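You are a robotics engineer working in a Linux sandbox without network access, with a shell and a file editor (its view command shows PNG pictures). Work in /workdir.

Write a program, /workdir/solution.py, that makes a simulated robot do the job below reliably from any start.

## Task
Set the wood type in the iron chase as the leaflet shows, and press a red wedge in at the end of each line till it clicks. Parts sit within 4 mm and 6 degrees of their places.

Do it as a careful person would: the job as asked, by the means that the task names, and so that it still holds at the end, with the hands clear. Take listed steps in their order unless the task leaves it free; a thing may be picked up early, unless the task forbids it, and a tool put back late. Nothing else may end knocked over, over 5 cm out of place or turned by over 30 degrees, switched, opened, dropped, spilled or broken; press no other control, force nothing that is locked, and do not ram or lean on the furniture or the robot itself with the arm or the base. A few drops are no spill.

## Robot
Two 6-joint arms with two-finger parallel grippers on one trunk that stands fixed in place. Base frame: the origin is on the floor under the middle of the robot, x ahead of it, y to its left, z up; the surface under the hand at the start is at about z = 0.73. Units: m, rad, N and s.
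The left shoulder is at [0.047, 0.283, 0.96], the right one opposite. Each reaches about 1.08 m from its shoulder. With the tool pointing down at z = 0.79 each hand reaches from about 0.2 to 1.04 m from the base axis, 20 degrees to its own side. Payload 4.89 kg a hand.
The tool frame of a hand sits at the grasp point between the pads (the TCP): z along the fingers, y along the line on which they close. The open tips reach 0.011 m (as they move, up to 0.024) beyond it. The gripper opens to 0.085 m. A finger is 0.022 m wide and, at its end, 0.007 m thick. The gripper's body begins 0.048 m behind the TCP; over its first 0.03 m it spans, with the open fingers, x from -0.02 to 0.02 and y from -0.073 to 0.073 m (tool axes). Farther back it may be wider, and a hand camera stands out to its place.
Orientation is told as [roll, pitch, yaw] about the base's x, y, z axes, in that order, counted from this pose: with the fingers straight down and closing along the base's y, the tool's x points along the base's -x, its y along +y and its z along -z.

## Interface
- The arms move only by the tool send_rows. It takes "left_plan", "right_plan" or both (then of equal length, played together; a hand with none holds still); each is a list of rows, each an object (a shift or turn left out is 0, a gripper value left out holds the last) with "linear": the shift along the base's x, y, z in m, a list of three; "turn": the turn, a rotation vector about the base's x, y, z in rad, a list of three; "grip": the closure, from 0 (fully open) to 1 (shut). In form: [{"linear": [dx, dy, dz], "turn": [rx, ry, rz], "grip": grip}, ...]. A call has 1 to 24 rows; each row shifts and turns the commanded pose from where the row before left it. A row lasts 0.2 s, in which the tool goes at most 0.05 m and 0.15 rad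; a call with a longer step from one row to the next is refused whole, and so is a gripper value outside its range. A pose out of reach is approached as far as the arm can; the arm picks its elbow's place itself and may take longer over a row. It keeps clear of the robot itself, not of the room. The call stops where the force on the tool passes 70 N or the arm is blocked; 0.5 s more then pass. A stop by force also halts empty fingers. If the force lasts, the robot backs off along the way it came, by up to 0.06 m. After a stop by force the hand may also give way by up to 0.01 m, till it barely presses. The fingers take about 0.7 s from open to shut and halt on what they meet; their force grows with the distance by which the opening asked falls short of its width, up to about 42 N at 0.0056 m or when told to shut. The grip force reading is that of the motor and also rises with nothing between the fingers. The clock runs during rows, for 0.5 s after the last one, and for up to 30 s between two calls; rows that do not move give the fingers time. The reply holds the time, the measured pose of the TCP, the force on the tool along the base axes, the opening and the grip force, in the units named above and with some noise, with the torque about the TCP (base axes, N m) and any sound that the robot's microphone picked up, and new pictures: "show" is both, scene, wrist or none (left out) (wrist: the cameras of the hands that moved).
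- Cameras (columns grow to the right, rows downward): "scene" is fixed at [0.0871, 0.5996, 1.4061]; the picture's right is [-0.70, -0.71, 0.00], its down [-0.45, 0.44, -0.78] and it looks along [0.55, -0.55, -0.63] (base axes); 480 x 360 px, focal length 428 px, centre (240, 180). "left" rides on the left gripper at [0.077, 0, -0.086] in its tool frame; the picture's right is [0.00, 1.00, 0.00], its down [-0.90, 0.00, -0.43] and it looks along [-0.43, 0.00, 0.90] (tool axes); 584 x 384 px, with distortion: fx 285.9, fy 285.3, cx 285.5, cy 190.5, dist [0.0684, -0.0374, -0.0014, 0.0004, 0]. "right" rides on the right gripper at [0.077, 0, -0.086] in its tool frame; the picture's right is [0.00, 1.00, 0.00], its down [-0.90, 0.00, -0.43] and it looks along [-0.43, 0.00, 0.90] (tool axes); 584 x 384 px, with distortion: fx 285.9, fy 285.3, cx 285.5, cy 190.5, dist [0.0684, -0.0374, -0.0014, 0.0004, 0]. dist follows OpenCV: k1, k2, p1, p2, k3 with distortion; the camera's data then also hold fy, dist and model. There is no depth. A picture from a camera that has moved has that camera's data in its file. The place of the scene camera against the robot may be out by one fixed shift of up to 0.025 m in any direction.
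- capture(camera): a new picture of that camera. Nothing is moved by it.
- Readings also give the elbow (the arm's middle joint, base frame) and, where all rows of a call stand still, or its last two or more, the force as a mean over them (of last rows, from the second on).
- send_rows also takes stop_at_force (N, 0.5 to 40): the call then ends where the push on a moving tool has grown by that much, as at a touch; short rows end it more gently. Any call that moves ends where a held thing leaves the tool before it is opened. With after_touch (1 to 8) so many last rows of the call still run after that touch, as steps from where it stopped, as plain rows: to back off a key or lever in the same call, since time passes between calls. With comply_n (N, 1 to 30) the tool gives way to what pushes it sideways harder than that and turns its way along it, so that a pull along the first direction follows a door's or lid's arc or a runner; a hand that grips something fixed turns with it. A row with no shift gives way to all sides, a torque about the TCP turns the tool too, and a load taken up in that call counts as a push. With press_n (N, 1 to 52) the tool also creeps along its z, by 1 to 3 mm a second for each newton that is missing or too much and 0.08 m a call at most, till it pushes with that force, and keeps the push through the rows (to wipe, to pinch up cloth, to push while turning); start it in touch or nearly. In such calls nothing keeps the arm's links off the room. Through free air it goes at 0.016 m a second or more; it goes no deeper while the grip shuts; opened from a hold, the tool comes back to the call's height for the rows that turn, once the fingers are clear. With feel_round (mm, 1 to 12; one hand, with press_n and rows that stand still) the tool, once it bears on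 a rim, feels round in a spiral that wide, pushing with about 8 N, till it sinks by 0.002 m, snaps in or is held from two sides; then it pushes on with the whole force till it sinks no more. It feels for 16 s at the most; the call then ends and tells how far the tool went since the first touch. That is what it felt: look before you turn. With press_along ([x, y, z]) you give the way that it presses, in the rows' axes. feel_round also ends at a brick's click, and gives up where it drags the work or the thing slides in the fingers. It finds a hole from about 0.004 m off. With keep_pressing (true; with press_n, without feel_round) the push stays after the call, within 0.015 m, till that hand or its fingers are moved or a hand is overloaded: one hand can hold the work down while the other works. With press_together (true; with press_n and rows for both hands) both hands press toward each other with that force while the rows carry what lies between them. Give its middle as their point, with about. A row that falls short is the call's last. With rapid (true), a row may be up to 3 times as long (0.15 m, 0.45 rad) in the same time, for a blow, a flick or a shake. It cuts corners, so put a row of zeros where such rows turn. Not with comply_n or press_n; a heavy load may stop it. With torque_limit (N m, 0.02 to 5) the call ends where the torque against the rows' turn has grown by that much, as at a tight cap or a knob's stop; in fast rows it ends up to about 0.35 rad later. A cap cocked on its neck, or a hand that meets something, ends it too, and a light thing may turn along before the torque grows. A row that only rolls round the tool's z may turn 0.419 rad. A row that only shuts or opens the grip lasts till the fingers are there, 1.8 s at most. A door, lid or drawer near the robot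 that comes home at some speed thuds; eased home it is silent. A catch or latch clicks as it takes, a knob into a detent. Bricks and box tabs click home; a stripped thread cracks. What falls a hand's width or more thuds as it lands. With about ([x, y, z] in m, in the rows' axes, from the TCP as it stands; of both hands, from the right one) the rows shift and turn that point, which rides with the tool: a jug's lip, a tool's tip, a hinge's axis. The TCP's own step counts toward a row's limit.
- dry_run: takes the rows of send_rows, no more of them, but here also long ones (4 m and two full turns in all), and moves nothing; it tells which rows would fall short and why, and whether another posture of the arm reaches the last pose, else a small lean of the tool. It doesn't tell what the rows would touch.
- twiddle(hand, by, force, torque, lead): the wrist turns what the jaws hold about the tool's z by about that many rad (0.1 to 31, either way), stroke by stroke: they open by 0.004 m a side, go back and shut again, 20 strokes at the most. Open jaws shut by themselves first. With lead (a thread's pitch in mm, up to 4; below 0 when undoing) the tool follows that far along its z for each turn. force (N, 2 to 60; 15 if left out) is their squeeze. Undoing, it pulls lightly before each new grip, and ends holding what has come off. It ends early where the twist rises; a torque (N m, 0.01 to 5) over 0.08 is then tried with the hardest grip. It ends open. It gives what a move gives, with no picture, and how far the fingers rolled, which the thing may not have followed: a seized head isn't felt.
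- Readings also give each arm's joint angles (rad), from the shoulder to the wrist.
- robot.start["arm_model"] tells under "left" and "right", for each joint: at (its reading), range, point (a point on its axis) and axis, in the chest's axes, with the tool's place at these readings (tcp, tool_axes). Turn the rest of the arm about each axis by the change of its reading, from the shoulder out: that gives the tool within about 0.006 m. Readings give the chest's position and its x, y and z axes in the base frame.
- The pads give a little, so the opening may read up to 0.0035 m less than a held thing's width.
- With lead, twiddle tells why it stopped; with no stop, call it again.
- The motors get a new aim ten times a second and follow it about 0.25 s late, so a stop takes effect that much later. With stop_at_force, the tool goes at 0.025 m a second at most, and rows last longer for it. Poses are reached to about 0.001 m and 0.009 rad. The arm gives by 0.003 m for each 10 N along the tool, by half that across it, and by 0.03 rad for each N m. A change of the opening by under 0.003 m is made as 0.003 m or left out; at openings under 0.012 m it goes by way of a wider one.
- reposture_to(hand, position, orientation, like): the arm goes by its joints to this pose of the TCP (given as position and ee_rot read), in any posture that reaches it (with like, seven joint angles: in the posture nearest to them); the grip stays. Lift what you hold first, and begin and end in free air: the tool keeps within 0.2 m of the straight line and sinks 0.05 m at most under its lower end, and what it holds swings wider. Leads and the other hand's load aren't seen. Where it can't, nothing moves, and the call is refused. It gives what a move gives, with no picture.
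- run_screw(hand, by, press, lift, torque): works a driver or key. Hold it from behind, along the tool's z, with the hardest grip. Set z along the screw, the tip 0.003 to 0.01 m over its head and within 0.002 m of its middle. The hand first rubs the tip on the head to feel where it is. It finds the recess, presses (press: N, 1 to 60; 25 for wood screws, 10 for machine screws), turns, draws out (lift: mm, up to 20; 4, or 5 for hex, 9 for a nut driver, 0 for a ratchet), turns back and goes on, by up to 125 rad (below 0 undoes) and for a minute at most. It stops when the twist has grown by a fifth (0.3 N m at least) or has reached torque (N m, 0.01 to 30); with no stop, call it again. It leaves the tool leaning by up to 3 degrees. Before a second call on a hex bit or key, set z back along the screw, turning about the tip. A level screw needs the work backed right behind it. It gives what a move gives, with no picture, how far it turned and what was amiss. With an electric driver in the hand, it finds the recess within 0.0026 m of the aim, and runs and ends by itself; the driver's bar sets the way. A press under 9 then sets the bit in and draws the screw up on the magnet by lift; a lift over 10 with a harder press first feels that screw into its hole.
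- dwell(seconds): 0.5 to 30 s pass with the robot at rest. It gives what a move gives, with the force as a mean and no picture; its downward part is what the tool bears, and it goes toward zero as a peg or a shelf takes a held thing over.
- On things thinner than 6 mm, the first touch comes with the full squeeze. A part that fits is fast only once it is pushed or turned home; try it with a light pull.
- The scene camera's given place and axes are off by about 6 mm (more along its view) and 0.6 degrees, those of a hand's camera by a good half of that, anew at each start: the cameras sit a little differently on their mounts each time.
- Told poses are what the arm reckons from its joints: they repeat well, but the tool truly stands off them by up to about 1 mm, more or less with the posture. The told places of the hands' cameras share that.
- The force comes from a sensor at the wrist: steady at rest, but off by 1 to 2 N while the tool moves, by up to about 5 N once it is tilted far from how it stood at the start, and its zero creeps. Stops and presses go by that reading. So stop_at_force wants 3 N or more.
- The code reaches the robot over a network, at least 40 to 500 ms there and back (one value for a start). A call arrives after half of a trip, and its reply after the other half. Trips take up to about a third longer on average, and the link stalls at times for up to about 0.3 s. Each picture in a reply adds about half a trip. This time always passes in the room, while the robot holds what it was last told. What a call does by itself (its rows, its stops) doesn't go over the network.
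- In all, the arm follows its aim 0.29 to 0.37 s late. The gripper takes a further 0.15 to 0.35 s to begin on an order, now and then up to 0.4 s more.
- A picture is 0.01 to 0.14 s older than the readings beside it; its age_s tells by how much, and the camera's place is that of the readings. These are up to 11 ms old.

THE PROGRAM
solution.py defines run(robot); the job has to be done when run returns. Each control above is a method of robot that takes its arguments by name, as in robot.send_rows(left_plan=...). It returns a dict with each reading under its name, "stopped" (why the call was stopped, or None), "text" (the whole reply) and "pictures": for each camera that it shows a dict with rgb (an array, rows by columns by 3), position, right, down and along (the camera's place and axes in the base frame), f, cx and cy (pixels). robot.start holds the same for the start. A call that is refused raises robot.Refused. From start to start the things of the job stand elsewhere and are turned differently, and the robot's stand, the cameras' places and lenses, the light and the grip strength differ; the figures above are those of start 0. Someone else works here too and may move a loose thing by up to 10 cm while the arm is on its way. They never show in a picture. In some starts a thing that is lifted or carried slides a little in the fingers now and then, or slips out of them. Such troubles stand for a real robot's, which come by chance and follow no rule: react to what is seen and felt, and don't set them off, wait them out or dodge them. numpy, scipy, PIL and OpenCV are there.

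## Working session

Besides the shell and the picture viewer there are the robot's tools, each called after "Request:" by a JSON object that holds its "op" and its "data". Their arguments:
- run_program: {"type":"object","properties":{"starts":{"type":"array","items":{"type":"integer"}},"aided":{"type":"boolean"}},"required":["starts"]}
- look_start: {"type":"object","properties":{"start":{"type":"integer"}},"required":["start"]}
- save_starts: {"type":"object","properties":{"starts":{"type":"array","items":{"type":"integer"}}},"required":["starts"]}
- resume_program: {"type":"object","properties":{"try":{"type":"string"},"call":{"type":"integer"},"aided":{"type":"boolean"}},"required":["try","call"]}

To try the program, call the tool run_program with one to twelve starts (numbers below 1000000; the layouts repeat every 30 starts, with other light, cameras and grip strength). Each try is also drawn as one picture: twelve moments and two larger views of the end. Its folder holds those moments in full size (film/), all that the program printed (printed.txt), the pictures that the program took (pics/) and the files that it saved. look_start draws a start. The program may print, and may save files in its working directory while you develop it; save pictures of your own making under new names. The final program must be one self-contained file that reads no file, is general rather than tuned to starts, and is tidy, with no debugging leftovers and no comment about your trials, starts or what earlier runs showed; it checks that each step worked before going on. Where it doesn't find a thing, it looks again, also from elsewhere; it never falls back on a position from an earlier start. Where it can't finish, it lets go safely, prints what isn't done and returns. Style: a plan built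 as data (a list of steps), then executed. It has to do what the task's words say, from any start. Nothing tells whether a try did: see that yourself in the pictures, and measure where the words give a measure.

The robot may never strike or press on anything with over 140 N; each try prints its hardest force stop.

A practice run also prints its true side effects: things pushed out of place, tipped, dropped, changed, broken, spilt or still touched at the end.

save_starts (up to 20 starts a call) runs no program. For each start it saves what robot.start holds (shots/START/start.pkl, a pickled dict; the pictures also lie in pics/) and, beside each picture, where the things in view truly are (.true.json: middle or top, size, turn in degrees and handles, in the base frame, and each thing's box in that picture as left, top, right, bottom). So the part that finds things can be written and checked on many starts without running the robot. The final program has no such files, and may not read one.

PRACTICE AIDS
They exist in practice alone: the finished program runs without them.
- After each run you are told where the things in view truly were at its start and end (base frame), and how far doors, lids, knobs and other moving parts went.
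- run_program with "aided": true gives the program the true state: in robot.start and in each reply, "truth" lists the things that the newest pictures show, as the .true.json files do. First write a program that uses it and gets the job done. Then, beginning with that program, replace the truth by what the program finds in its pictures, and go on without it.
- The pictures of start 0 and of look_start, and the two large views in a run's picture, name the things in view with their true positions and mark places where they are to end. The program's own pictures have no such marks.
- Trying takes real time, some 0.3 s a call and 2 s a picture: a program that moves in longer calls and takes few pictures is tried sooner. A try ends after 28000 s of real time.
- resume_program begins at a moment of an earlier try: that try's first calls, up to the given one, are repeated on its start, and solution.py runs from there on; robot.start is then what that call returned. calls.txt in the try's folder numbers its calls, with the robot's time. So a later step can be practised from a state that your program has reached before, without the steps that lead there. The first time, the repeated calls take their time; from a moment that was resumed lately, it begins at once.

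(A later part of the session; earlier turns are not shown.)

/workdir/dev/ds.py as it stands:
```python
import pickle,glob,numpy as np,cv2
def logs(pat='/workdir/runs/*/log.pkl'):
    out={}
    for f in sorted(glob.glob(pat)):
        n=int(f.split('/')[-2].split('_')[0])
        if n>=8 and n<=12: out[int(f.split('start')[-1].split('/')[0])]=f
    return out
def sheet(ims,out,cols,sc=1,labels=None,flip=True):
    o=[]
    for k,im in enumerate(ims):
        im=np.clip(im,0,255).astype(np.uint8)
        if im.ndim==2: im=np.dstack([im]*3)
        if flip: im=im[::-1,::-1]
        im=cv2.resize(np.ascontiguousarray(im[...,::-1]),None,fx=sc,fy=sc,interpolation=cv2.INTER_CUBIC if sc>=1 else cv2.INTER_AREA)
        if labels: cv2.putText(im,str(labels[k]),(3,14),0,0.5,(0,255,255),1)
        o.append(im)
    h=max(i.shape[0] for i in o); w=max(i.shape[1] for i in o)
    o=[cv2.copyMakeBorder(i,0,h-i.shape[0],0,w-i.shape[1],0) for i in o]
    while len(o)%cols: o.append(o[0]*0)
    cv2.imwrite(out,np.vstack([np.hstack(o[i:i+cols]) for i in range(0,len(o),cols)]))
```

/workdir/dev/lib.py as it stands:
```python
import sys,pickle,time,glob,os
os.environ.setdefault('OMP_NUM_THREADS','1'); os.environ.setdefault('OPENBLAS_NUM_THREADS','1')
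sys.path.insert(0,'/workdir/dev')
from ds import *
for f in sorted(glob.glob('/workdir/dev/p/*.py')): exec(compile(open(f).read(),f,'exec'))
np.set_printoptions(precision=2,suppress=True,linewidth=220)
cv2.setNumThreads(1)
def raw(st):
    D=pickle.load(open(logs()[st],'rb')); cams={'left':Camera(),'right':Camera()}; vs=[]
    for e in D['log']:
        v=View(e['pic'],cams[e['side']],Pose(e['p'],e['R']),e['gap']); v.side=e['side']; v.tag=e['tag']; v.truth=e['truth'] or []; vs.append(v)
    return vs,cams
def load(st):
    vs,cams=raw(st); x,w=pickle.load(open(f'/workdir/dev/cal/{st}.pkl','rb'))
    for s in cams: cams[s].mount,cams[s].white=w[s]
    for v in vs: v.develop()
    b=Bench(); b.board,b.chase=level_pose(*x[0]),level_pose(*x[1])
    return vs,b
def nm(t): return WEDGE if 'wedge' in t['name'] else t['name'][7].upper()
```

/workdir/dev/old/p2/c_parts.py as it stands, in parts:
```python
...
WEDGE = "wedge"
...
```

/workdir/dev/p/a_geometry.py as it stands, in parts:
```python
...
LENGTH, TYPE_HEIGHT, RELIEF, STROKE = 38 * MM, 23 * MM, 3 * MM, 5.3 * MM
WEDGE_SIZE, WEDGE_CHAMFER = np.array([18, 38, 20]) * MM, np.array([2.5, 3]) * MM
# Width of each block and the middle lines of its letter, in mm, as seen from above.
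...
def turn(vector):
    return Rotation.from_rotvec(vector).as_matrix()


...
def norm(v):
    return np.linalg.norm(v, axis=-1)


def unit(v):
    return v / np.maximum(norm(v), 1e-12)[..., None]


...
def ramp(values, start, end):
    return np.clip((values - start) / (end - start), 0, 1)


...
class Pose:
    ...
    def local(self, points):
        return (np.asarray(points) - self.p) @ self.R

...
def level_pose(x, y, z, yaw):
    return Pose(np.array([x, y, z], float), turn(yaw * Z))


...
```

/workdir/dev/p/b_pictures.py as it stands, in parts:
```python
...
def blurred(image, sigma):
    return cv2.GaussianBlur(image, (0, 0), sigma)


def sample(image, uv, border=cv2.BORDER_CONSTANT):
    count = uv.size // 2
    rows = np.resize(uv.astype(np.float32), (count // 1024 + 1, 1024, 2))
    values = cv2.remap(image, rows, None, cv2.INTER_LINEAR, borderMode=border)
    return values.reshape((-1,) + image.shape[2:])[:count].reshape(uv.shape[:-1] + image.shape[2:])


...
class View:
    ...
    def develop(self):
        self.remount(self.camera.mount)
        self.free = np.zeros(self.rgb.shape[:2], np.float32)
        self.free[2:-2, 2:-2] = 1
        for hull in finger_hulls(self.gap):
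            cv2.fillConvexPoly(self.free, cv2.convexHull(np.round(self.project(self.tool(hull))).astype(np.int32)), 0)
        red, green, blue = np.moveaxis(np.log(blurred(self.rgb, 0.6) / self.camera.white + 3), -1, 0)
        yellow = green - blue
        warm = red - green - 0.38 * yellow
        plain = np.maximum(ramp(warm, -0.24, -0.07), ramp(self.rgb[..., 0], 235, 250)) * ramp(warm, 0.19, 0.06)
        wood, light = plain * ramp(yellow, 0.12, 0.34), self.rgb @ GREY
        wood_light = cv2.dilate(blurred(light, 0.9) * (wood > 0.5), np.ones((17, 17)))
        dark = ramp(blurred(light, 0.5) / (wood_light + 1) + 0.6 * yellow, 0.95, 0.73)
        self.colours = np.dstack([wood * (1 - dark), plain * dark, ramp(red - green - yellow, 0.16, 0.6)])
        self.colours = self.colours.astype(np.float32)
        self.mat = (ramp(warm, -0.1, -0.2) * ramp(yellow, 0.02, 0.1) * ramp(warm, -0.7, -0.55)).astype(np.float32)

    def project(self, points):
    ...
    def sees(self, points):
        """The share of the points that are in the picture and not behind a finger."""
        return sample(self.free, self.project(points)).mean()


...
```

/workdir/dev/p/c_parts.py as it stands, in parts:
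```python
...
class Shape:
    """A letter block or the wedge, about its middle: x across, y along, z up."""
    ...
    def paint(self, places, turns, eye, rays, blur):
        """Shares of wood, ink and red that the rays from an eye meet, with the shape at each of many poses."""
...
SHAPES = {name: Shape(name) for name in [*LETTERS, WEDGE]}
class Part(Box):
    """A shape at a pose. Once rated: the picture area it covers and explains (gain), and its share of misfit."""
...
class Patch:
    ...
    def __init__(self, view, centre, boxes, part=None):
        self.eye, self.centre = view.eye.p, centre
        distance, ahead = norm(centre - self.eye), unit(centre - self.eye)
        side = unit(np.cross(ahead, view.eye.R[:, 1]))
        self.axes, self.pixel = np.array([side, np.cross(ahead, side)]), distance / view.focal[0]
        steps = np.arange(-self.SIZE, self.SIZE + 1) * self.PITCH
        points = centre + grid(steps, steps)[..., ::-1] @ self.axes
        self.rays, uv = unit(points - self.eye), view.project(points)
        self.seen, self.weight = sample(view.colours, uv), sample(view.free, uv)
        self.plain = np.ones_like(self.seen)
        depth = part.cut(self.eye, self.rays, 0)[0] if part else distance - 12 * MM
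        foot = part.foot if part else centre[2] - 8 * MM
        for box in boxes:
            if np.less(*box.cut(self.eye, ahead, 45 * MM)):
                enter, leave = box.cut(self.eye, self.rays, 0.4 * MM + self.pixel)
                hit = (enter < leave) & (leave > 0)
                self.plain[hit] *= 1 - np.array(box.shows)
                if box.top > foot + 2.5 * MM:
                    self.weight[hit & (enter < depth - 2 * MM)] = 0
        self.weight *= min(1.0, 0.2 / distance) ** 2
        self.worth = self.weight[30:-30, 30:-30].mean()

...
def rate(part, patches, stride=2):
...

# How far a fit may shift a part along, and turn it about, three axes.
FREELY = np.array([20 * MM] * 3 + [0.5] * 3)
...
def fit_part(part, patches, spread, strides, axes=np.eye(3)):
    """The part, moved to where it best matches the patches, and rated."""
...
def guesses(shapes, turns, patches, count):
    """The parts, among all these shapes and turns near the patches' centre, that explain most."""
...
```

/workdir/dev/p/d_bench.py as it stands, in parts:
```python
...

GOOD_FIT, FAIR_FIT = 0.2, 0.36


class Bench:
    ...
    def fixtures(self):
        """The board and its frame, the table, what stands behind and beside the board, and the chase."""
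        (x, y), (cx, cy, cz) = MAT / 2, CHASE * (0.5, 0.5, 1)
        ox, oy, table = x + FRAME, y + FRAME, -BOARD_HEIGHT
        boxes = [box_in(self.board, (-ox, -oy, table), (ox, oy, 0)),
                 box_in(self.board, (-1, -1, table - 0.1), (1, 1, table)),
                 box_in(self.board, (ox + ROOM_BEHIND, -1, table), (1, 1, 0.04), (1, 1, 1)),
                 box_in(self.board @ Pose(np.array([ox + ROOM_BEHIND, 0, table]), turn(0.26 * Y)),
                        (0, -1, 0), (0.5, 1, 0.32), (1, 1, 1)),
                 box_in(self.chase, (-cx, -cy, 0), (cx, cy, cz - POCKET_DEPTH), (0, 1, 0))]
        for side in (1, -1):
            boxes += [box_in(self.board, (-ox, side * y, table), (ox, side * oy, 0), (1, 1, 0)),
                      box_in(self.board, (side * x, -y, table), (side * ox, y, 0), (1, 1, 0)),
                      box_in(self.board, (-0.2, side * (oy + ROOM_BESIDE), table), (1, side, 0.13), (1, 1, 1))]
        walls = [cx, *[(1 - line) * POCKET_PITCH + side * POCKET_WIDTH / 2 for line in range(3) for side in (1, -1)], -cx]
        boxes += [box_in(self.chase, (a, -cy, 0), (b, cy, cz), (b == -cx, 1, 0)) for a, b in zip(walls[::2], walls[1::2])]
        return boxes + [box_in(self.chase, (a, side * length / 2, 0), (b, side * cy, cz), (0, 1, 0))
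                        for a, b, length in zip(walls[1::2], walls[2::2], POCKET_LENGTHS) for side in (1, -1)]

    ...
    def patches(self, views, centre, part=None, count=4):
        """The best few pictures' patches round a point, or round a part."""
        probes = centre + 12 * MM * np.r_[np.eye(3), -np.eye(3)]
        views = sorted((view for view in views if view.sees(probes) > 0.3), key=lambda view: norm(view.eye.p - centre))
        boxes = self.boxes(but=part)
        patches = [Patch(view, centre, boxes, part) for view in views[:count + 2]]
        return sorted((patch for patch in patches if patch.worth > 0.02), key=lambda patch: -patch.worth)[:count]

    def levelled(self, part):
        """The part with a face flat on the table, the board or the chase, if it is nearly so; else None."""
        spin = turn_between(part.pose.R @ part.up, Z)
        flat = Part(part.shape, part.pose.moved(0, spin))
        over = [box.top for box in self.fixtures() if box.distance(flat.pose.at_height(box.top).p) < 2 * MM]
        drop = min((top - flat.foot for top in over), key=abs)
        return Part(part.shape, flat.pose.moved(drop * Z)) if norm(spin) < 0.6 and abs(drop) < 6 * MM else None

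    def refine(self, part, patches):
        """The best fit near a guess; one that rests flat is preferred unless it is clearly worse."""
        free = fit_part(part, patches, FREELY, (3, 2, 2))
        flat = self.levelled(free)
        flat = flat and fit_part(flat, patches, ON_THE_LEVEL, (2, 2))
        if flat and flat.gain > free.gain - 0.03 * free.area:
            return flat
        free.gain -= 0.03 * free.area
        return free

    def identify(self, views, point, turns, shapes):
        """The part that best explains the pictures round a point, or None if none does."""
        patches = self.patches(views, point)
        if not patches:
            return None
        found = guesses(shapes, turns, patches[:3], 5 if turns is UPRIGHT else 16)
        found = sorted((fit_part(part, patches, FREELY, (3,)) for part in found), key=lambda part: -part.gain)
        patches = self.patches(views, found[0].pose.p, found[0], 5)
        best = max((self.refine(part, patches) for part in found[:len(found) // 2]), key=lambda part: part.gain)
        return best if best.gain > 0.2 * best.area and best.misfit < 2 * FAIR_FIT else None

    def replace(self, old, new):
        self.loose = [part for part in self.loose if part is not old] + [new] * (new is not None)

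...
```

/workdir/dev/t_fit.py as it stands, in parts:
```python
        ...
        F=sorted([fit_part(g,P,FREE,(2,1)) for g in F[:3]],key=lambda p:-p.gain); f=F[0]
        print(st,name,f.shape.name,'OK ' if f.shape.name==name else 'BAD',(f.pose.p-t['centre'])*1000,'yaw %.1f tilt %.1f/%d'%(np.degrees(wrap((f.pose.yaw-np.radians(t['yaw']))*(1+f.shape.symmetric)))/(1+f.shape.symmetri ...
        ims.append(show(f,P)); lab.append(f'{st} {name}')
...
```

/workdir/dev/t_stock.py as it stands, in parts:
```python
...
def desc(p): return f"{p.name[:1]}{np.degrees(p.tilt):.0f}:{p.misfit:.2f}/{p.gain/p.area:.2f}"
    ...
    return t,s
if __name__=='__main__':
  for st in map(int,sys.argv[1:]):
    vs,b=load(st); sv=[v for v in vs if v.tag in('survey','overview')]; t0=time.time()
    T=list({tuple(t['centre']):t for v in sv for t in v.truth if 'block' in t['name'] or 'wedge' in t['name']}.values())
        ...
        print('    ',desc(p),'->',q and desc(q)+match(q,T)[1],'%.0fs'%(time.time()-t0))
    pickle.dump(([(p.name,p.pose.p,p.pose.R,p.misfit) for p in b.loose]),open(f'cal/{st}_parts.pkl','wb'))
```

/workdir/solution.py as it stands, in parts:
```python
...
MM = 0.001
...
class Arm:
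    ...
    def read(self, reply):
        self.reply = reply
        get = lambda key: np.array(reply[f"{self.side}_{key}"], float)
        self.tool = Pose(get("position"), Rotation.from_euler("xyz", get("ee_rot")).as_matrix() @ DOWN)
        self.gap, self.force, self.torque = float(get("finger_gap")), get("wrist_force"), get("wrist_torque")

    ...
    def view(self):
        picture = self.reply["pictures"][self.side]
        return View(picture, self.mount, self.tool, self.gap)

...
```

View /workdir/tmp/a.png

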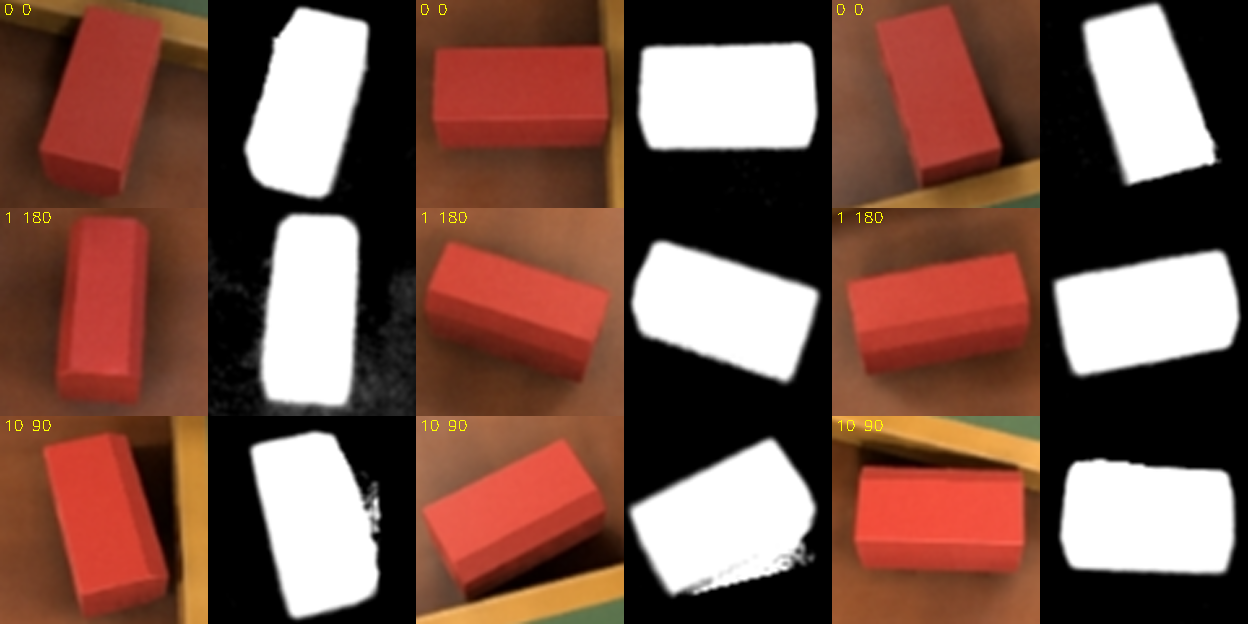

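```bash
cd /workdir/dev; python3 - <<'E'
s=open('p/b_pictures.py').read()
s=s.replace('''        self.colours = np.dstack([wood * (1 - dark), plain * dark, ramp(red - green - yellow, 0.16, 0.6)])
        self.colours = self.colours.astype(np.float32)
''','''        wedge = ramp(np.log(balanced + 15) @ (1, -2, 1), 0.15, 0.55)
        self.colours = np.float32(np.dstack([wood * (1 - dark), plain * dark, wedge]))
''').replace('''        red, green, blue = np.moveaxis(np.log(blurred(self.rgb, 0.6) / self.camera.white + 3), -1, 0)
''','''        balanced = blurred(self.rgb, 0.6) / self.camera.white
        red, green, blue = np.moveaxis(np.log(balanced + 3), -1, 0)
''')
open('p/b_pictures.py','w').write(s)
s=open('p/c_parts.py').read()
s=s.replace('''        self.plain = np.ones_like(self.seen)
''','''        self.light, self.plain = np.log(sample(view.rgb, uv).sum(-1) + 10), np.ones_like(self.seen)
''')
s=s.replace('''# How far a fit may shift''','''def unevenness(wedge, patches):
    """How much of the shading on a wedge its flat faces leave unexplained; least when the chamfers lie right."""
    cut_x, cut_z = WEDGE_CHAMFER
    normals = np.r_[np.eye(3), -np.eye(3), unit(np.array([(cut_z, 0, -cut_x), (-cut_z, 0, -cut_x)]))]
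    reach = (wedge.shape.vertices @ normals.T).max(0)
    within = overall = 1e-9
    for patch in patches:
        slope = patch.rays @ wedge.pose.R @ normals.T + 1e-9
        face = np.where(slope < 0, (reach - normals @ wedge.pose.local(patch.eye)) / slope, -np.inf).argmax(-1)
        use = np.less(*wedge.cut(patch.eye, patch.rays, 2 * MM)) & (patch.weight > 0)
        use &= cv2.erode(patch.seen[..., 2], np.ones((5, 5))) > 0.6
        face, light, weight = face[use], patch.light[use], patch.weight[use]
        if len(face):
            means = np.bincount(face, weight * light) / (np.bincount(face, weight) + 1e-9)
            within += (light - means[face]) ** 2 @ weight
            overall += (light - np.average(light, weights=weight)) ** 2 @ weight
    return within / overall


# How far a fit may shift''')
open('p/c_parts.py','w').write(s)
E
cat > t_w.py <<'E'
from lib import *
import lib
cases=[]
for st in logs():
    vs,b=load(st)
    b.loose=[Part(SHAPES[n],Pose(p,R)) for n,p,R,_ in pickle.load(open(f'cal/{st}_parts.pkl','rb'))]
    T=list({tuple(t['centre']):t for v in vs for t in v.truth if 'wedge' in t['name']}.values())
    for p in [p for p in b.loose if p.name==WEDGE]:
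        t=[t for t in T if norm(p.pose.p-t['centre'])<.01]
        sv=[v for v in vs if v.tag in('survey','overview')]
        cl=[v for v in vs if v.tag=='close' and norm(v.project(p.pose.p)-v.centre)<60]
        for tag,V in (('sv',sv),('cl',sv+cl))[:1+bool(cl)]:
            cases.append((st,tag,t[0]['tilt'] if t else None,p,b,b.patches(V,p.pose.p,p,4)))
def rolls(b,p,P):
    out=[]
    for k in range(4):
        q=b.refine(Part(SHAPES[WEDGE],p.pose@Pose(np.zeros(3),turn(k*np.pi/2*Y))),P); out.append((round(np.degrees(q.tilt)),round(q.gain/q.area,3),round(q.misfit,3),round(unevenness(q,P),2),q.gain))
    return out
if sys.argv[1]=='dims':
  for cx,cz in ((2.5,3),(2.5,4),(2.5,5),(3,4),(3,5),(3,6),(3.5,5),(3.5,6),(2,5)):
    lib.WEDGE_CHAMFER[:]=cx*MM,cz*MM; SHAPES[WEDGE]=Shape(WEDGE)
    print(cx,cz,[(st,min(r[3] for r in rolls(b,p,P)),min(r[2] for r in rolls(b,p,P))) for st,tag,t,p,b,P in cases if tag=='cl' and t].__repr__().replace('np.float64',''))
else:
  for st,tag,t,p,b,P in cases:
    r=rolls(b,p,P); g=max(x[4] for x in r); print(st,tag,t,' | '.join('%3d g%.3f m%.3f u%.2f'%(x[0],x[4]/g,x[2],x[3]) for x in sorted(r,key=lambda x:x[3])))
E
python3 t_w.py dims
```

```text
2.5 3 [(1, (0.11), (0.011)), (10, (0.22), (0.03)), (28, (0.07), (0.007))]
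2.5 4 [(1, (0.1), (0.013)), (10, (0.19), (0.03)), (28, (0.06), (0.007))]
2.5 5 [(1, (0.11), (0.019)), (10, (0.17), (0.03)), (28, (0.05), (0.007))]
3 4 [(1, (0.08), (0.014)), (10, (0.21), (0.033)), (28, (0.06), (0.008))]
3 5 [(1, (0.08), (0.019)), (10, (0.19), (0.033)), (28, (0.05), (0.008))]
3 6 [(1, (0.09), (0.023)), (10, (0.22), (0.033)), (28, (0.06), (0.008))]
3.5 5 [(1, (0.1), (0.02)), (10, (0.19), (0.035)), (28, (0.06), (0.01))]
3.5 6 [(1, (0.11), (0.022)), (10, (0.23), (0.036)), (28, (0.07), (0.01))]
2 5 [(1, (0.15), (0.015)), (10, (0.15), (0.028)), (28, (0.11), (0.006))]
```

```bash
cd /workdir/dev; sed -i 's/np.array(\[2.5, 3\]) \* MM/np.array([2.7, 4.5]) * MM/' p/a_geometry.py; python3 t_w.py all
```

```text
0 sv None   0 g1.000 m0.013 u0.07 | 177 g0.955 m0.021 u0.13 |  87 g0.939 m0.033 u0.21 |  90 g0.947 m0.056 u0.30
0 sv 0   0 g0.998 m0.012 u0.16 |  90 g0.998 m0.012 u0.22 | 180 g0.986 m0.025 u0.24 |  90 g1.000 m0.010 u0.30
0 cl 0   0 g1.000 m0.011 u0.14 | 180 g0.972 m0.038 u0.17 |  90 g0.976 m0.033 u0.28 |  90 g0.988 m0.021 u0.39
0 sv None   0 g1.000 m0.013 u0.09 | 180 g0.977 m0.033 u0.12 |  90 g0.964 m0.042 u0.18 | 101 g0.954 m0.023 u0.33
7 sv None   0 g1.000 m0.017 u0.09 | 175 g0.961 m0.021 u0.12 |  90 g0.946 m0.062 u0.16 |  90 g0.959 m0.051 u0.30
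7 sv None   0 g1.000 m0.015 u0.09 |  90 g0.940 m0.064 u0.17 | 175 g0.954 m0.025 u0.21 |  90 g0.955 m0.052 u0.25
7 sv 0  90 g0.964 m0.016 u0.08 |   0 g1.000 m0.015 u0.09 | 175 g0.965 m0.017 u0.18 |  90 g0.980 m0.033 u0.20
7 cl 0   0 g1.000 m0.011 u0.10 |  90 g0.972 m0.037 u0.26 | 175 g0.964 m0.014 u0.28 |  90 g0.976 m0.033 u0.35
1 sv None  90 g1.000 m0.009 u0.08 | 180 g0.962 m0.048 u0.16 |  90 g0.994 m0.014 u0.25 |  15 g0.959 m0.018 u0.50
1 sv 0   0 g1.000 m0.033 u0.13 |  90 g0.939 m0.080 u0.15 | 180 g0.961 m0.066 u0.20 |  90 g0.955 m0.066 u0.26
1 cl 0  90 g0.949 m0.072 u0.17 | 180 g0.959 m0.068 u0.18 |   0 g1.000 m0.032 u0.20 |  90 g0.953 m0.068 u0.21
1 sv 180  90 g0.981 m0.025 u0.12 | 180 g1.000 m0.008 u0.12 |  90 g0.989 m0.018 u0.29 |   0 g0.977 m0.029 u0.31
1 cl 180 180 g1.000 m0.016 u0.09 |  90 g0.990 m0.024 u0.19 |   0 g0.985 m0.029 u0.37 |  90 g0.990 m0.024 u0.37
10 sv None   0 g1.000 m0.030 u0.12 | 180 g0.990 m0.039 u0.12 |  75 g0.974 m0.023 u0.34 | 104 g0.978 m0.020 u0.64
10 sv 90  90 g1.000 m0.032 u0.20 | 165 g0.960 m0.041 u0.29 |  90 g0.989 m0.040 u0.44 |  15 g0.970 m0.031 u0.49
10 cl 90  90 g1.000 m0.031 u0.18 | 180 g0.944 m0.086 u0.23 |  90 g0.998 m0.031 u0.38 |   0 g0.965 m0.061 u0.48
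10 sv None   0 g1.000 m0.015 u0.08 | 180 g0.991 m0.023 u0.11 |  90 g0.962 m0.045 u0.22 |  90 g0.959 m0.048 u0.24
12 sv None  98 g0.990 m0.019 u0.19 |  83 g0.984 m0.025 u0.19 |  34 g1.000 m0.011 u0.24 | 146 g0.988 m0.022 u0.26
12 sv 0   0 g1.000 m0.020 u0.08 | 177 g0.953 m0.029 u0.16 |  78 g0.943 m0.037 u0.27 | 103 g0.951 m0.031 u0.43
12 cl 0   0 g1.000 m0.013 u0.20 | 179 g0.951 m0.025 u0.24 |  90 g0.948 m0.056 u0.36 |  90 g0.942 m0.061 u0.47
12 sv None   0 g1.000 m0.023 u0.10 |  90 g0.971 m0.046 u0.11 | 180 g0.997 m0.025 u0.12 |  90 g0.966 m0.049 u0.16
13 sv 0   0 g1.000 m0.027 u0.11 |  90 g0.947 m0.071 u0.22 | 174 g0.957 m0.033 u0.24 | 101 g0.956 m0.033 u0.35
13 cl 0   0 g1.000 m0.017 u0.11 | 177 g0.951 m0.029 u0.19 |  90 g0.946 m0.062 u0.26 |  90 g0.935 m0.070 u0.33
13 sv None  90 g1.000 m0.008 u0.08 | 180 g0.959 m0.050 u0.22 |  90 g0.990 m0.018 u0.26 |   0 g0.972 m0.036 u0.34
13 sv None   0 g1.000 m0.013 u0.08 | 177 g0.958 m0.020 u0.21 |  90 g0.942 m0.061 u0.26 |  90 g0.949 m0.055 u0.49
16 sv 0   0 g1.000 m0.019 u0.02 | 179 g0.956 m0.025 u0.12 |  91 g0.941 m0.036 u0.21 |  90 g0.928 m0.076 u0.37
16 cl 0   0 g1.000 m0.022 u0.21 | 178 g0.953 m0.032 u0.23 |  90 g0.939 m0.071 u0.25 |  90 g0.934 m0.074 u0.68
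16 sv None   0 g1.000 m0.016 u0.06 | 178 g0.958 m0.023 u0.12 |  90 g0.934 m0.069 u0.23 |  90 g0.934 m0.069 u0.24
16 sv None  90 g0.998 m0.015 u0.08 |  90 g1.000 m0.013 u0.28 | 160 g0.963 m0.018 u0.37 |  15 g0.968 m0.013 u0.39
17 sv 0   0 g1.000 m0.020 u0.08 |  98 g0.947 m0.034 u0.12 |  91 g0.933 m0.046 u0.15 | 176 g0.952 m0.031 u0.20
17 cl 0   0 g1.000 m0.016 u0.12 | 180 g0.967 m0.045 u0.19 |  90 g0.940 m0.064 u0.24 |  90 g0.948 m0.058 u0.36
17 sv None   0 g1.000 m0.017 u0.15 |  77 g0.942 m0.036 u0.38 | 174 g0.954 m0.027 u0.46 | 105 g0.951 m0.029 u0.71
17 sv None   0 g1.000 m0.014 u0.10 | 178 g0.959 m0.020 u0.14 |  85 g0.936 m0.038 u0.31 |  90 g0.960 m0.047 u0.31
24 sv 0  70 g0.959 m0.045 u0.14 |   0 g1.000 m0.042 u0.17 | 170 g0.976 m0.032 u0.28 | 114 g0.963 m0.040 u0.68
24 cl 0   0 g1.000 m0.020 u0.10 | 176 g0.954 m0.029 u0.16 |  90 g0.937 m0.071 u0.30 |  96 g0.930 m0.045 u0.30
24 sv 90  90 g0.999 m0.025 u0.10 |  90 g1.000 m0.024 u0.46 | 161 g0.967 m0.023 u0.57 |  26 g0.973 m0.018 u0.59
24 sv 0   0 g1.000 m0.019 u0.12 |  91 g0.950 m0.030 u0.21 |  92 g0.950 m0.030 u0.24 | 175 g0.962 m0.023 u0.27
28 sv None   0 g1.000 m0.016 u0.06 |  74 g0.944 m0.034 u0.12 | 177 g0.960 m0.021 u0.16 | 104 g0.944 m0.033 u0.75
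28 sv 90  90 g1.000 m0.010 u0.08 | 180 g0.966 m0.041 u0.22 |  90 g0.983 m0.026 u0.31 |   0 g0.974 m0.036 u0.37
28 cl 90  90 g1.000 m0.007 u0.05 | 180 g0.955 m0.053 u0.22 |  90 g0.993 m0.014 u0.35 |   0 g0.962 m0.045 u0.42
28 sv None   0 g1.000 m0.024 u0.16 |  94 g0.938 m0.044 u0.20 |  90 g0.924 m0.082 u0.24 | 177 g0.961 m0.028 u0.30
3 sv None  90 g0.965 m0.048 u0.12 | 180 g0.976 m0.040 u0.13 |   0 g1.000 m0.019 u0.16 |  90 g0.977 m0.038 u0.16
3 sv 0   0 g1.000 m0.013 u0.13 |  90 g0.961 m0.045 u0.20 | 174 g0.965 m0.014 u0.31 |  87 g0.955 m0.021 u0.40
3 cl 0 177 g0.962 m0.027 u0.42 |  91 g0.963 m0.022 u0.48 |  90 g0.974 m0.044 u0.49 |   0 g1.000 m0.023 u0.51
3 sv None 180 g0.987 m0.032 u0.10 |   0 g1.000 m0.019 u0.11 |  90 g0.984 m0.032 u0.15 |  90 g0.979 m0.036 u0.16
5 sv None   0 g1.000 m0.015 u0.07 | 178 g0.960 m0.020 u0.13 |  90 g0.933 m0.072 u0.23 |  90 g0.938 m0.068 u0.27
5 sv 0   0 g1.000 m0.021 u0.12 | 176 g0.956 m0.029 u0.21 |  90 g0.942 m0.067 u0.34 |  80 g0.937 m0.042 u0.49
5 cl 0   0 g1.000 m0.013 u0.13 | 180 g0.961 m0.049 u0.26 |  90 g0.965 m0.042 u0.28 |  90 g0.963 m0.044 u0.33
5 sv 0   0 g1.000 m0.021 u0.09 | 176 g0.951 m0.033 u0.14 |  90 g0.941 m0.069 u0.32 |  78 g0.929 m0.049 u0.57
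8 sv 0   0 g1.000 m0.037 u0.14 |  90 g0.942 m0.080 u0.19 | 177 g0.955 m0.043 u0.20 |  82 g0.938 m0.053 u0.26
8 cl 0  74 g1.148 m0.779 u0.20 |   0 g1.000 m0.785 u0.36 | 160 g1.064 m0.798 u0.40 | 112 g1.153 m0.790 u0.88
8 sv None   0 g1.000 m0.016 u0.08 | 180 g0.980 m0.034 u0.14 |  90 g0.964 m0.045 u0.24 | 102 g0.962 m0.019 u0.44
8 sv None  90 g0.952 m0.055 u0.13 |   0 g1.000 m0.015 u0.16 |  90 g0.956 m0.051 u0.16 | 180 g0.965 m0.047 u0.20
9 sv 0   0 g1.000 m0.023 u0.08 | 175 g0.953 m0.032 u0.15 |  90 g0.951 m0.062 u0.28 |  81 g0.934 m0.045 u0.50
9 cl 0   0 g1.000 m0.013 u0.10 | 179 g0.954 m0.023 u0.17 |  90 g0.945 m0.059 u0.32 |  90 g0.945 m0.059 u0.50
9 sv None  93 g0.966 m0.015 u0.15 |   0 g1.000 m0.014 u0.16 | 180 g0.966 m0.046 u0.17 |  90 g0.994 m0.020 u0.20
9 sv None  90 g0.966 m0.041 u0.09 | 180 g0.997 m0.017 u0.12 |   0 g1.000 m0.014 u0.17 |  90 g0.961 m0.045 u0.28
```

```bash
cd /workdir/dev; python3 - <<'E'
s=open('p/d_bench.py').read()
s=s.replace("(1, 1, 0.04), (1, 1, 1))","(1, 1, 0.04), CLUTTER)").replace("(0.5, 1, 0.32), (1, 1, 1))","(0.5, 1, 0.32), CLUTTER)").replace("(1, side, 0.13), (1, 1, 1))","(1, side, 0.13), CLUTTER)")
s=s.replace("GOOD_FIT, FAIR_FIT = 0.2, 0.36\n","GOOD_FIT, FAIR_FIT = 0.2, 0.36\nCLUTTER = (0.25, 0.5, 0.25)\n")
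a=s.index('    def refine('); b=s.index('    def identify(')
s=s[:a]+'''    def refine(self, part, patches):
        """The best fit near a guess. One that rests flat is preferred, and a wedge is tried on all four sides."""
        fits = []
        for roll in np.arange(4 if part.name == WEDGE else 1) * np.pi / 2:
            free = fit_part(Part(part.shape, part.pose @ Pose(np.zeros(3), turn(roll * Y))), patches, FREELY, (3, 2, 2))
            free.gain -= 0.03 * free.area
            flat = self.levelled(free)
            fits += [free, fit_part(flat, patches, ON_THE_LEVEL, (2, 2))] if flat else [free]
        for fit in fits if part.name == WEDGE else []:
            fit.gain -= 0.08 * fit.area * unevenness(fit, patches)
        return max(fits, key=lambda fit: fit.gain)

'''+s[b:]
s=s.replace('''        best = max((self.refine(part, patches) for part in found[:len(found) // 2]), key=lambda part: part.gain)
        return best if best.gain > 0.2 * best.area and best.misfit < 2 * FAIR_FIT else None
''','''        found = found[:2 if found[0].name == WEDGE else (len(found) + 1) // 2]
        best = max((self.refine(part, patches) for part in found), key=lambda part: part.gain)
        return best if best.gain > 0.1 * best.area and best.misfit < 2 * FAIR_FIT else None
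''')
open('p/d_bench.py','w').write(s)
E
python3 t_stock.py 0 7 1 10 12 13 16 > ../tmp/o1.txt 2>&1 & python3 t_stock.py 17 24 28 3 5 8 9 > ../tmp/o2.txt 2>&1; wait; cat ../tmp/o1.txt ../tmp/o2.txt | sed -E 's/ [A-Zw]0:0\.(0.|1[0-5])\/0\...( |$)/ \2/g; s/ [A-Zw]0:0\.(0.|1[0-5])\/0\...( |$)/ \2/g; s/ +/ /g'
```

```text
0 19 23s strays [] A0:0.23/0.57 N24:0.04/0.58 S29:0.05/0.39 
 N24:0.04/0.58 -> N23:0.03/0.57 10s
 S29:0.05/0.39 -> S30:0.05/0.39 10s
7 19 23s strays [] I68:0.18/0.59 TILT(90) d[ 4.01 -1.85 0.49] N26:0.04/0.61 
 I68:0.18/0.59 -> I90:0.06/0.78 11s
 N26:0.04/0.61 -> N25:0.04/0.59 12s
1 19 23s strays [] A21:0.03/0.78 w90:0.01/0.95 R31:0.26/0.40 NAME(N) d[-0.28 2.18 1.43] YAW191 w180:0.01/0.92 
 A21:0.03/0.78 -> A21:0.02/0.75 12s
 R31:0.26/0.40 -> N32:0.04/0.51 11s
 w180:0.01/0.92 -> w180:0.01/0.94 11s
10 19 22s strays [] d[ 0.79 -0.97 -1.19] d[ 0.98 -0.8 -1.19] I42:0.24/0.55 NAME(S) d[-0.25 2.36 2.4 ] YAW11 I51:0.23/0.59 NAME(S) TILT(90) d[3.89 2.12 3. ] w90:0.03/0.93 
 I42:0.24/0.55 -> S45:0.04/0.50 11s
 I51:0.23/0.59 -> S90:0.06/0.76 11s
 w90:0.03/0.93 -> w90:0.03/0.95 11s
12 18 22s strays [array([-0.14, 0.25, -0. ])] w34:0.01/0.89 E0:0.18/0.52 S37:0.05/0.51 
 S37:0.05/0.51 -> S36:0.03/0.50 10s
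13 18 20s strays [array([ 0.14, -0.05, -0. ])] w90:0.01/0.94 I17:0.50/0.61 NAME(N) TILT(90) d[-1.51 4.02 4.63] S8:0.13/0.56 TILT(0) I59:0.19/0.43 TILT(90) d[ 5.23 -1.25 -1.18]
 I17:0.50/0.61 -> N90:0.06/0.72 10s
 I59:0.19/0.43 -> I90:0.09/0.75 11s
16 19 22s strays [] E90:0.10/0.80 NAME(C) d[ 2.7 -1.73 -1.31] S8:0.08/0.32 TILT(0) d[-0.16 1.41 1.31] w90:0.01/0.95 I36:0.41/0.52 TILT(90) d[2.11 0.9 8.22] 
 E90:0.10/0.80 -> C90:0.06/0.76 11s
 I36:0.41/0.52 -> I90:0.13/0.69 11s
17 19 24s strays [] I22:0.03/0.64 
 I22:0.03/0.64 -> I22:0.04/0.56 11s
24 17 24s strays [array([ 0.14, -0.01, -0. ]), array([0.13, 0.01, 0.01]), array([ 0.13, -0.02, 0.01])] w90:0.02/0.96 R0:0.20/0.52 
28 19 23s strays [] w90:0.01/0.93 S0:0.17/0.51 A28:0.09/0.39 
 w90:0.01/0.93 -> w90:0.01/0.95 11s
 A28:0.09/0.39 -> A28:0.08/0.40 11s
3 20 23s strays [] A0:0.17/0.59 d[ 0.76 -1.04 -0.99] E0:0.16/0.58 I39:0.08/0.14 NAME(N) TILT(35) d[-8.59 1.09 0.79] I33:0.17/0.05 NAME(N) d[-1.5 8.7 9.55] YAW-85
 I39:0.08/0.14 -> N43:0.17/0.27 TILT(35) YAW5 11s
 I33:0.17/0.05 -> None 10s
5 19 22s strays [] S0:0.19/0.30 N27:0.12/0.28 
 N27:0.12/0.28 -> N28:0.08/0.36 11s
8 19 22s strays [] 
9 19 23s strays [] d[ 1.42 -0.58 -0.7 ] d[ 1.53 0.07 -0.7 ] w180:0.02/0.87 d[ 1.49 -0.32 -0.7 ] 
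```

```bash
cd /workdir/dev; cat > t_v.py <<'E'
from lib import *
ims=[];lab=[]
for st,q in ((12,(-0.14,0.25,0)),(24,(0.135,-0.01,0)),(3,(-0.06,-0.355,0)),(13,(0.14,-0.05,0))):
    vs,b=load(st); ctr=b.board(np.array(q))
    cl=sorted([v for v in vs if v.tag in('survey','overview') and v.sees(ctr[None])>0.5],key=lambda v:np.linalg.norm(v.eye.p-ctr))[:3]
    print(st,len(cl))
    for v in (cl*3)[:3]:
        u,w=np.round(v.project(ctr)).astype(int)
        cr=lambda im:cv2.getRectSubPix(np.float32(im),(110,110),(float(u),float(w)))
        ims.append(cr(v.rgb)); lab.append(f'{st}')
        M=np.array([[255,220,0],[80,120,255],[255,0,0]])
        ims.append(cr((v.colours@M)*(0.4+0.6*v.free[...,None])+30*(1-v.free[...,None]))); lab.append('')
sheet(ims,'/workdir/tmp/a.png',6,2,lab)
E
python3 t_v.py
```

```text
12 3
24 3
3 3
13 3
```

View /workdir/tmp/a.png

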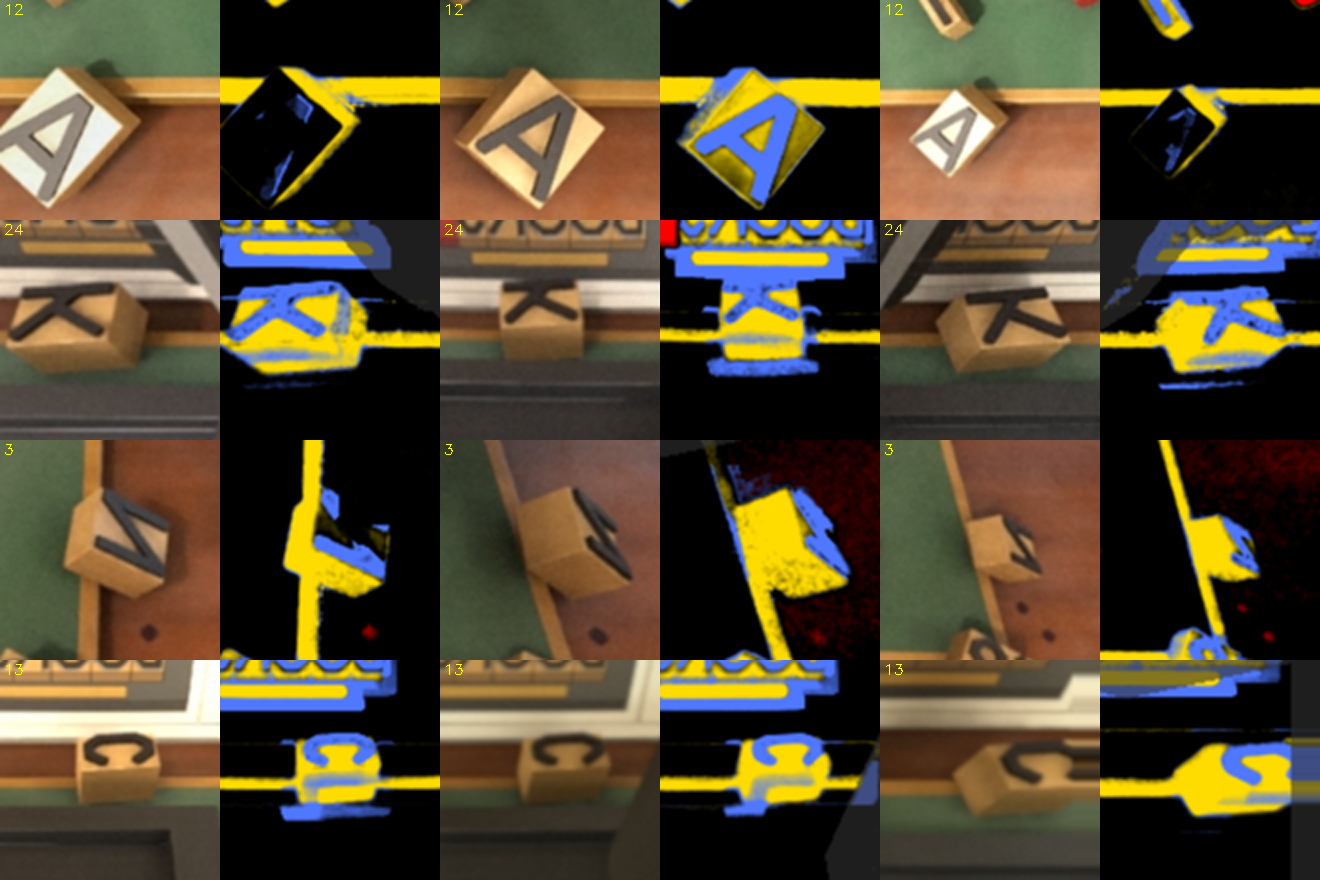

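```bash
cd /workdir/dev; cat > t_d.py <<'E'
from lib import *
from t_stock import desc
def show(part,P,n=4):
    out=[]
    for p in P[:n]:
        pt=part.shape.paint(part.pose.p[None],part.pose.R[None],p.eye,p.rays.reshape(-1,3),0.001)[0].reshape(p.seen.shape)
        M=np.array([[255,220,0],[80,120,255],[255,0,0]])
        im=(p.seen@M)*(0.3+0.7*(p.weight>0))[...,None]*(0.6+0.4*p.plain.min(-1,keepdims=True))+30*(p.weight==0)[...,None]
        im=cv2.resize(im.astype(np.float32),None,fx=2,fy=2); pt=cv2.resize(pt,None,fx=2,fy=2)
        lab=np.where(pt.sum(-1)>0.5,pt.argmax(-1)+1,0).astype(np.uint8)
        im[cv2.morphologyEx(lab,cv2.MORPH_GRADIENT,np.ones((2,2)))>0]=255
        out.append(im)
    while len(out)<n: out.append(out[0]*0)
    return np.hstack(out)
if __name__=='__main__':
  ims=[]
  for st,q in ((24,(0.135,-0.01,0)),(13,(0.14,-0.05,0))):
    vs,b=load(st); sv=[v for v in vs if v.tag in('survey','overview')]; pt=b.board(np.array(q))
    t=min([t for v in sv for t in v.truth],key=lambda t:norm(pt-t['centre'])); print(t['name'],b.board.local(t['centre']),t['tilt'],t['yaw'])
    T=Part(SHAPES[nm(t)],level_pose(*t['centre'],np.radians(t['yaw']))); P=b.patches(sv,T.pose.p,T); rate(T,P); print(desc(T),[round(p.worth,2) for p in P]); ims.append(show(T,P))
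    P=b.patches(sv,pt); G=guesses(list(SHAPES.values()),UPRIGHT,P[:3],5); F=[fit_part(g,P,FREELY,(3,)) for g in G]; print([desc(f) for f in F]); ims.append(show(F[0],P))
  sheet(ims,'/workdir/tmp/a.png',1,1)
E
python3 t_d.py
```

```text
letter k block [ 0.13 -0.01  0.01] 0 5.0
K0:0.14/0.06 [np.float32(0.43), np.float32(0.41), np.float32(0.4), np.float32(0.37)]
['K1:0.13/0.07', 'I11:0.26/0.03', 'I22:0.30/0.02', 'I5:0.29/-0.03', 'R2:0.24/-0.04']
letter c block [ 0.13 -0.05  0.01] 0 4.0
C0:0.20/-0.00 [np.float32(0.37), np.float32(0.36), np.float32(0.31), np.float32(0.17)]
['C2:0.13/0.06', 'E7:0.21/-0.01', 'S2:0.24/-0.04', 'I10:0.30/-0.06', 'C5:0.25/-0.05']
```

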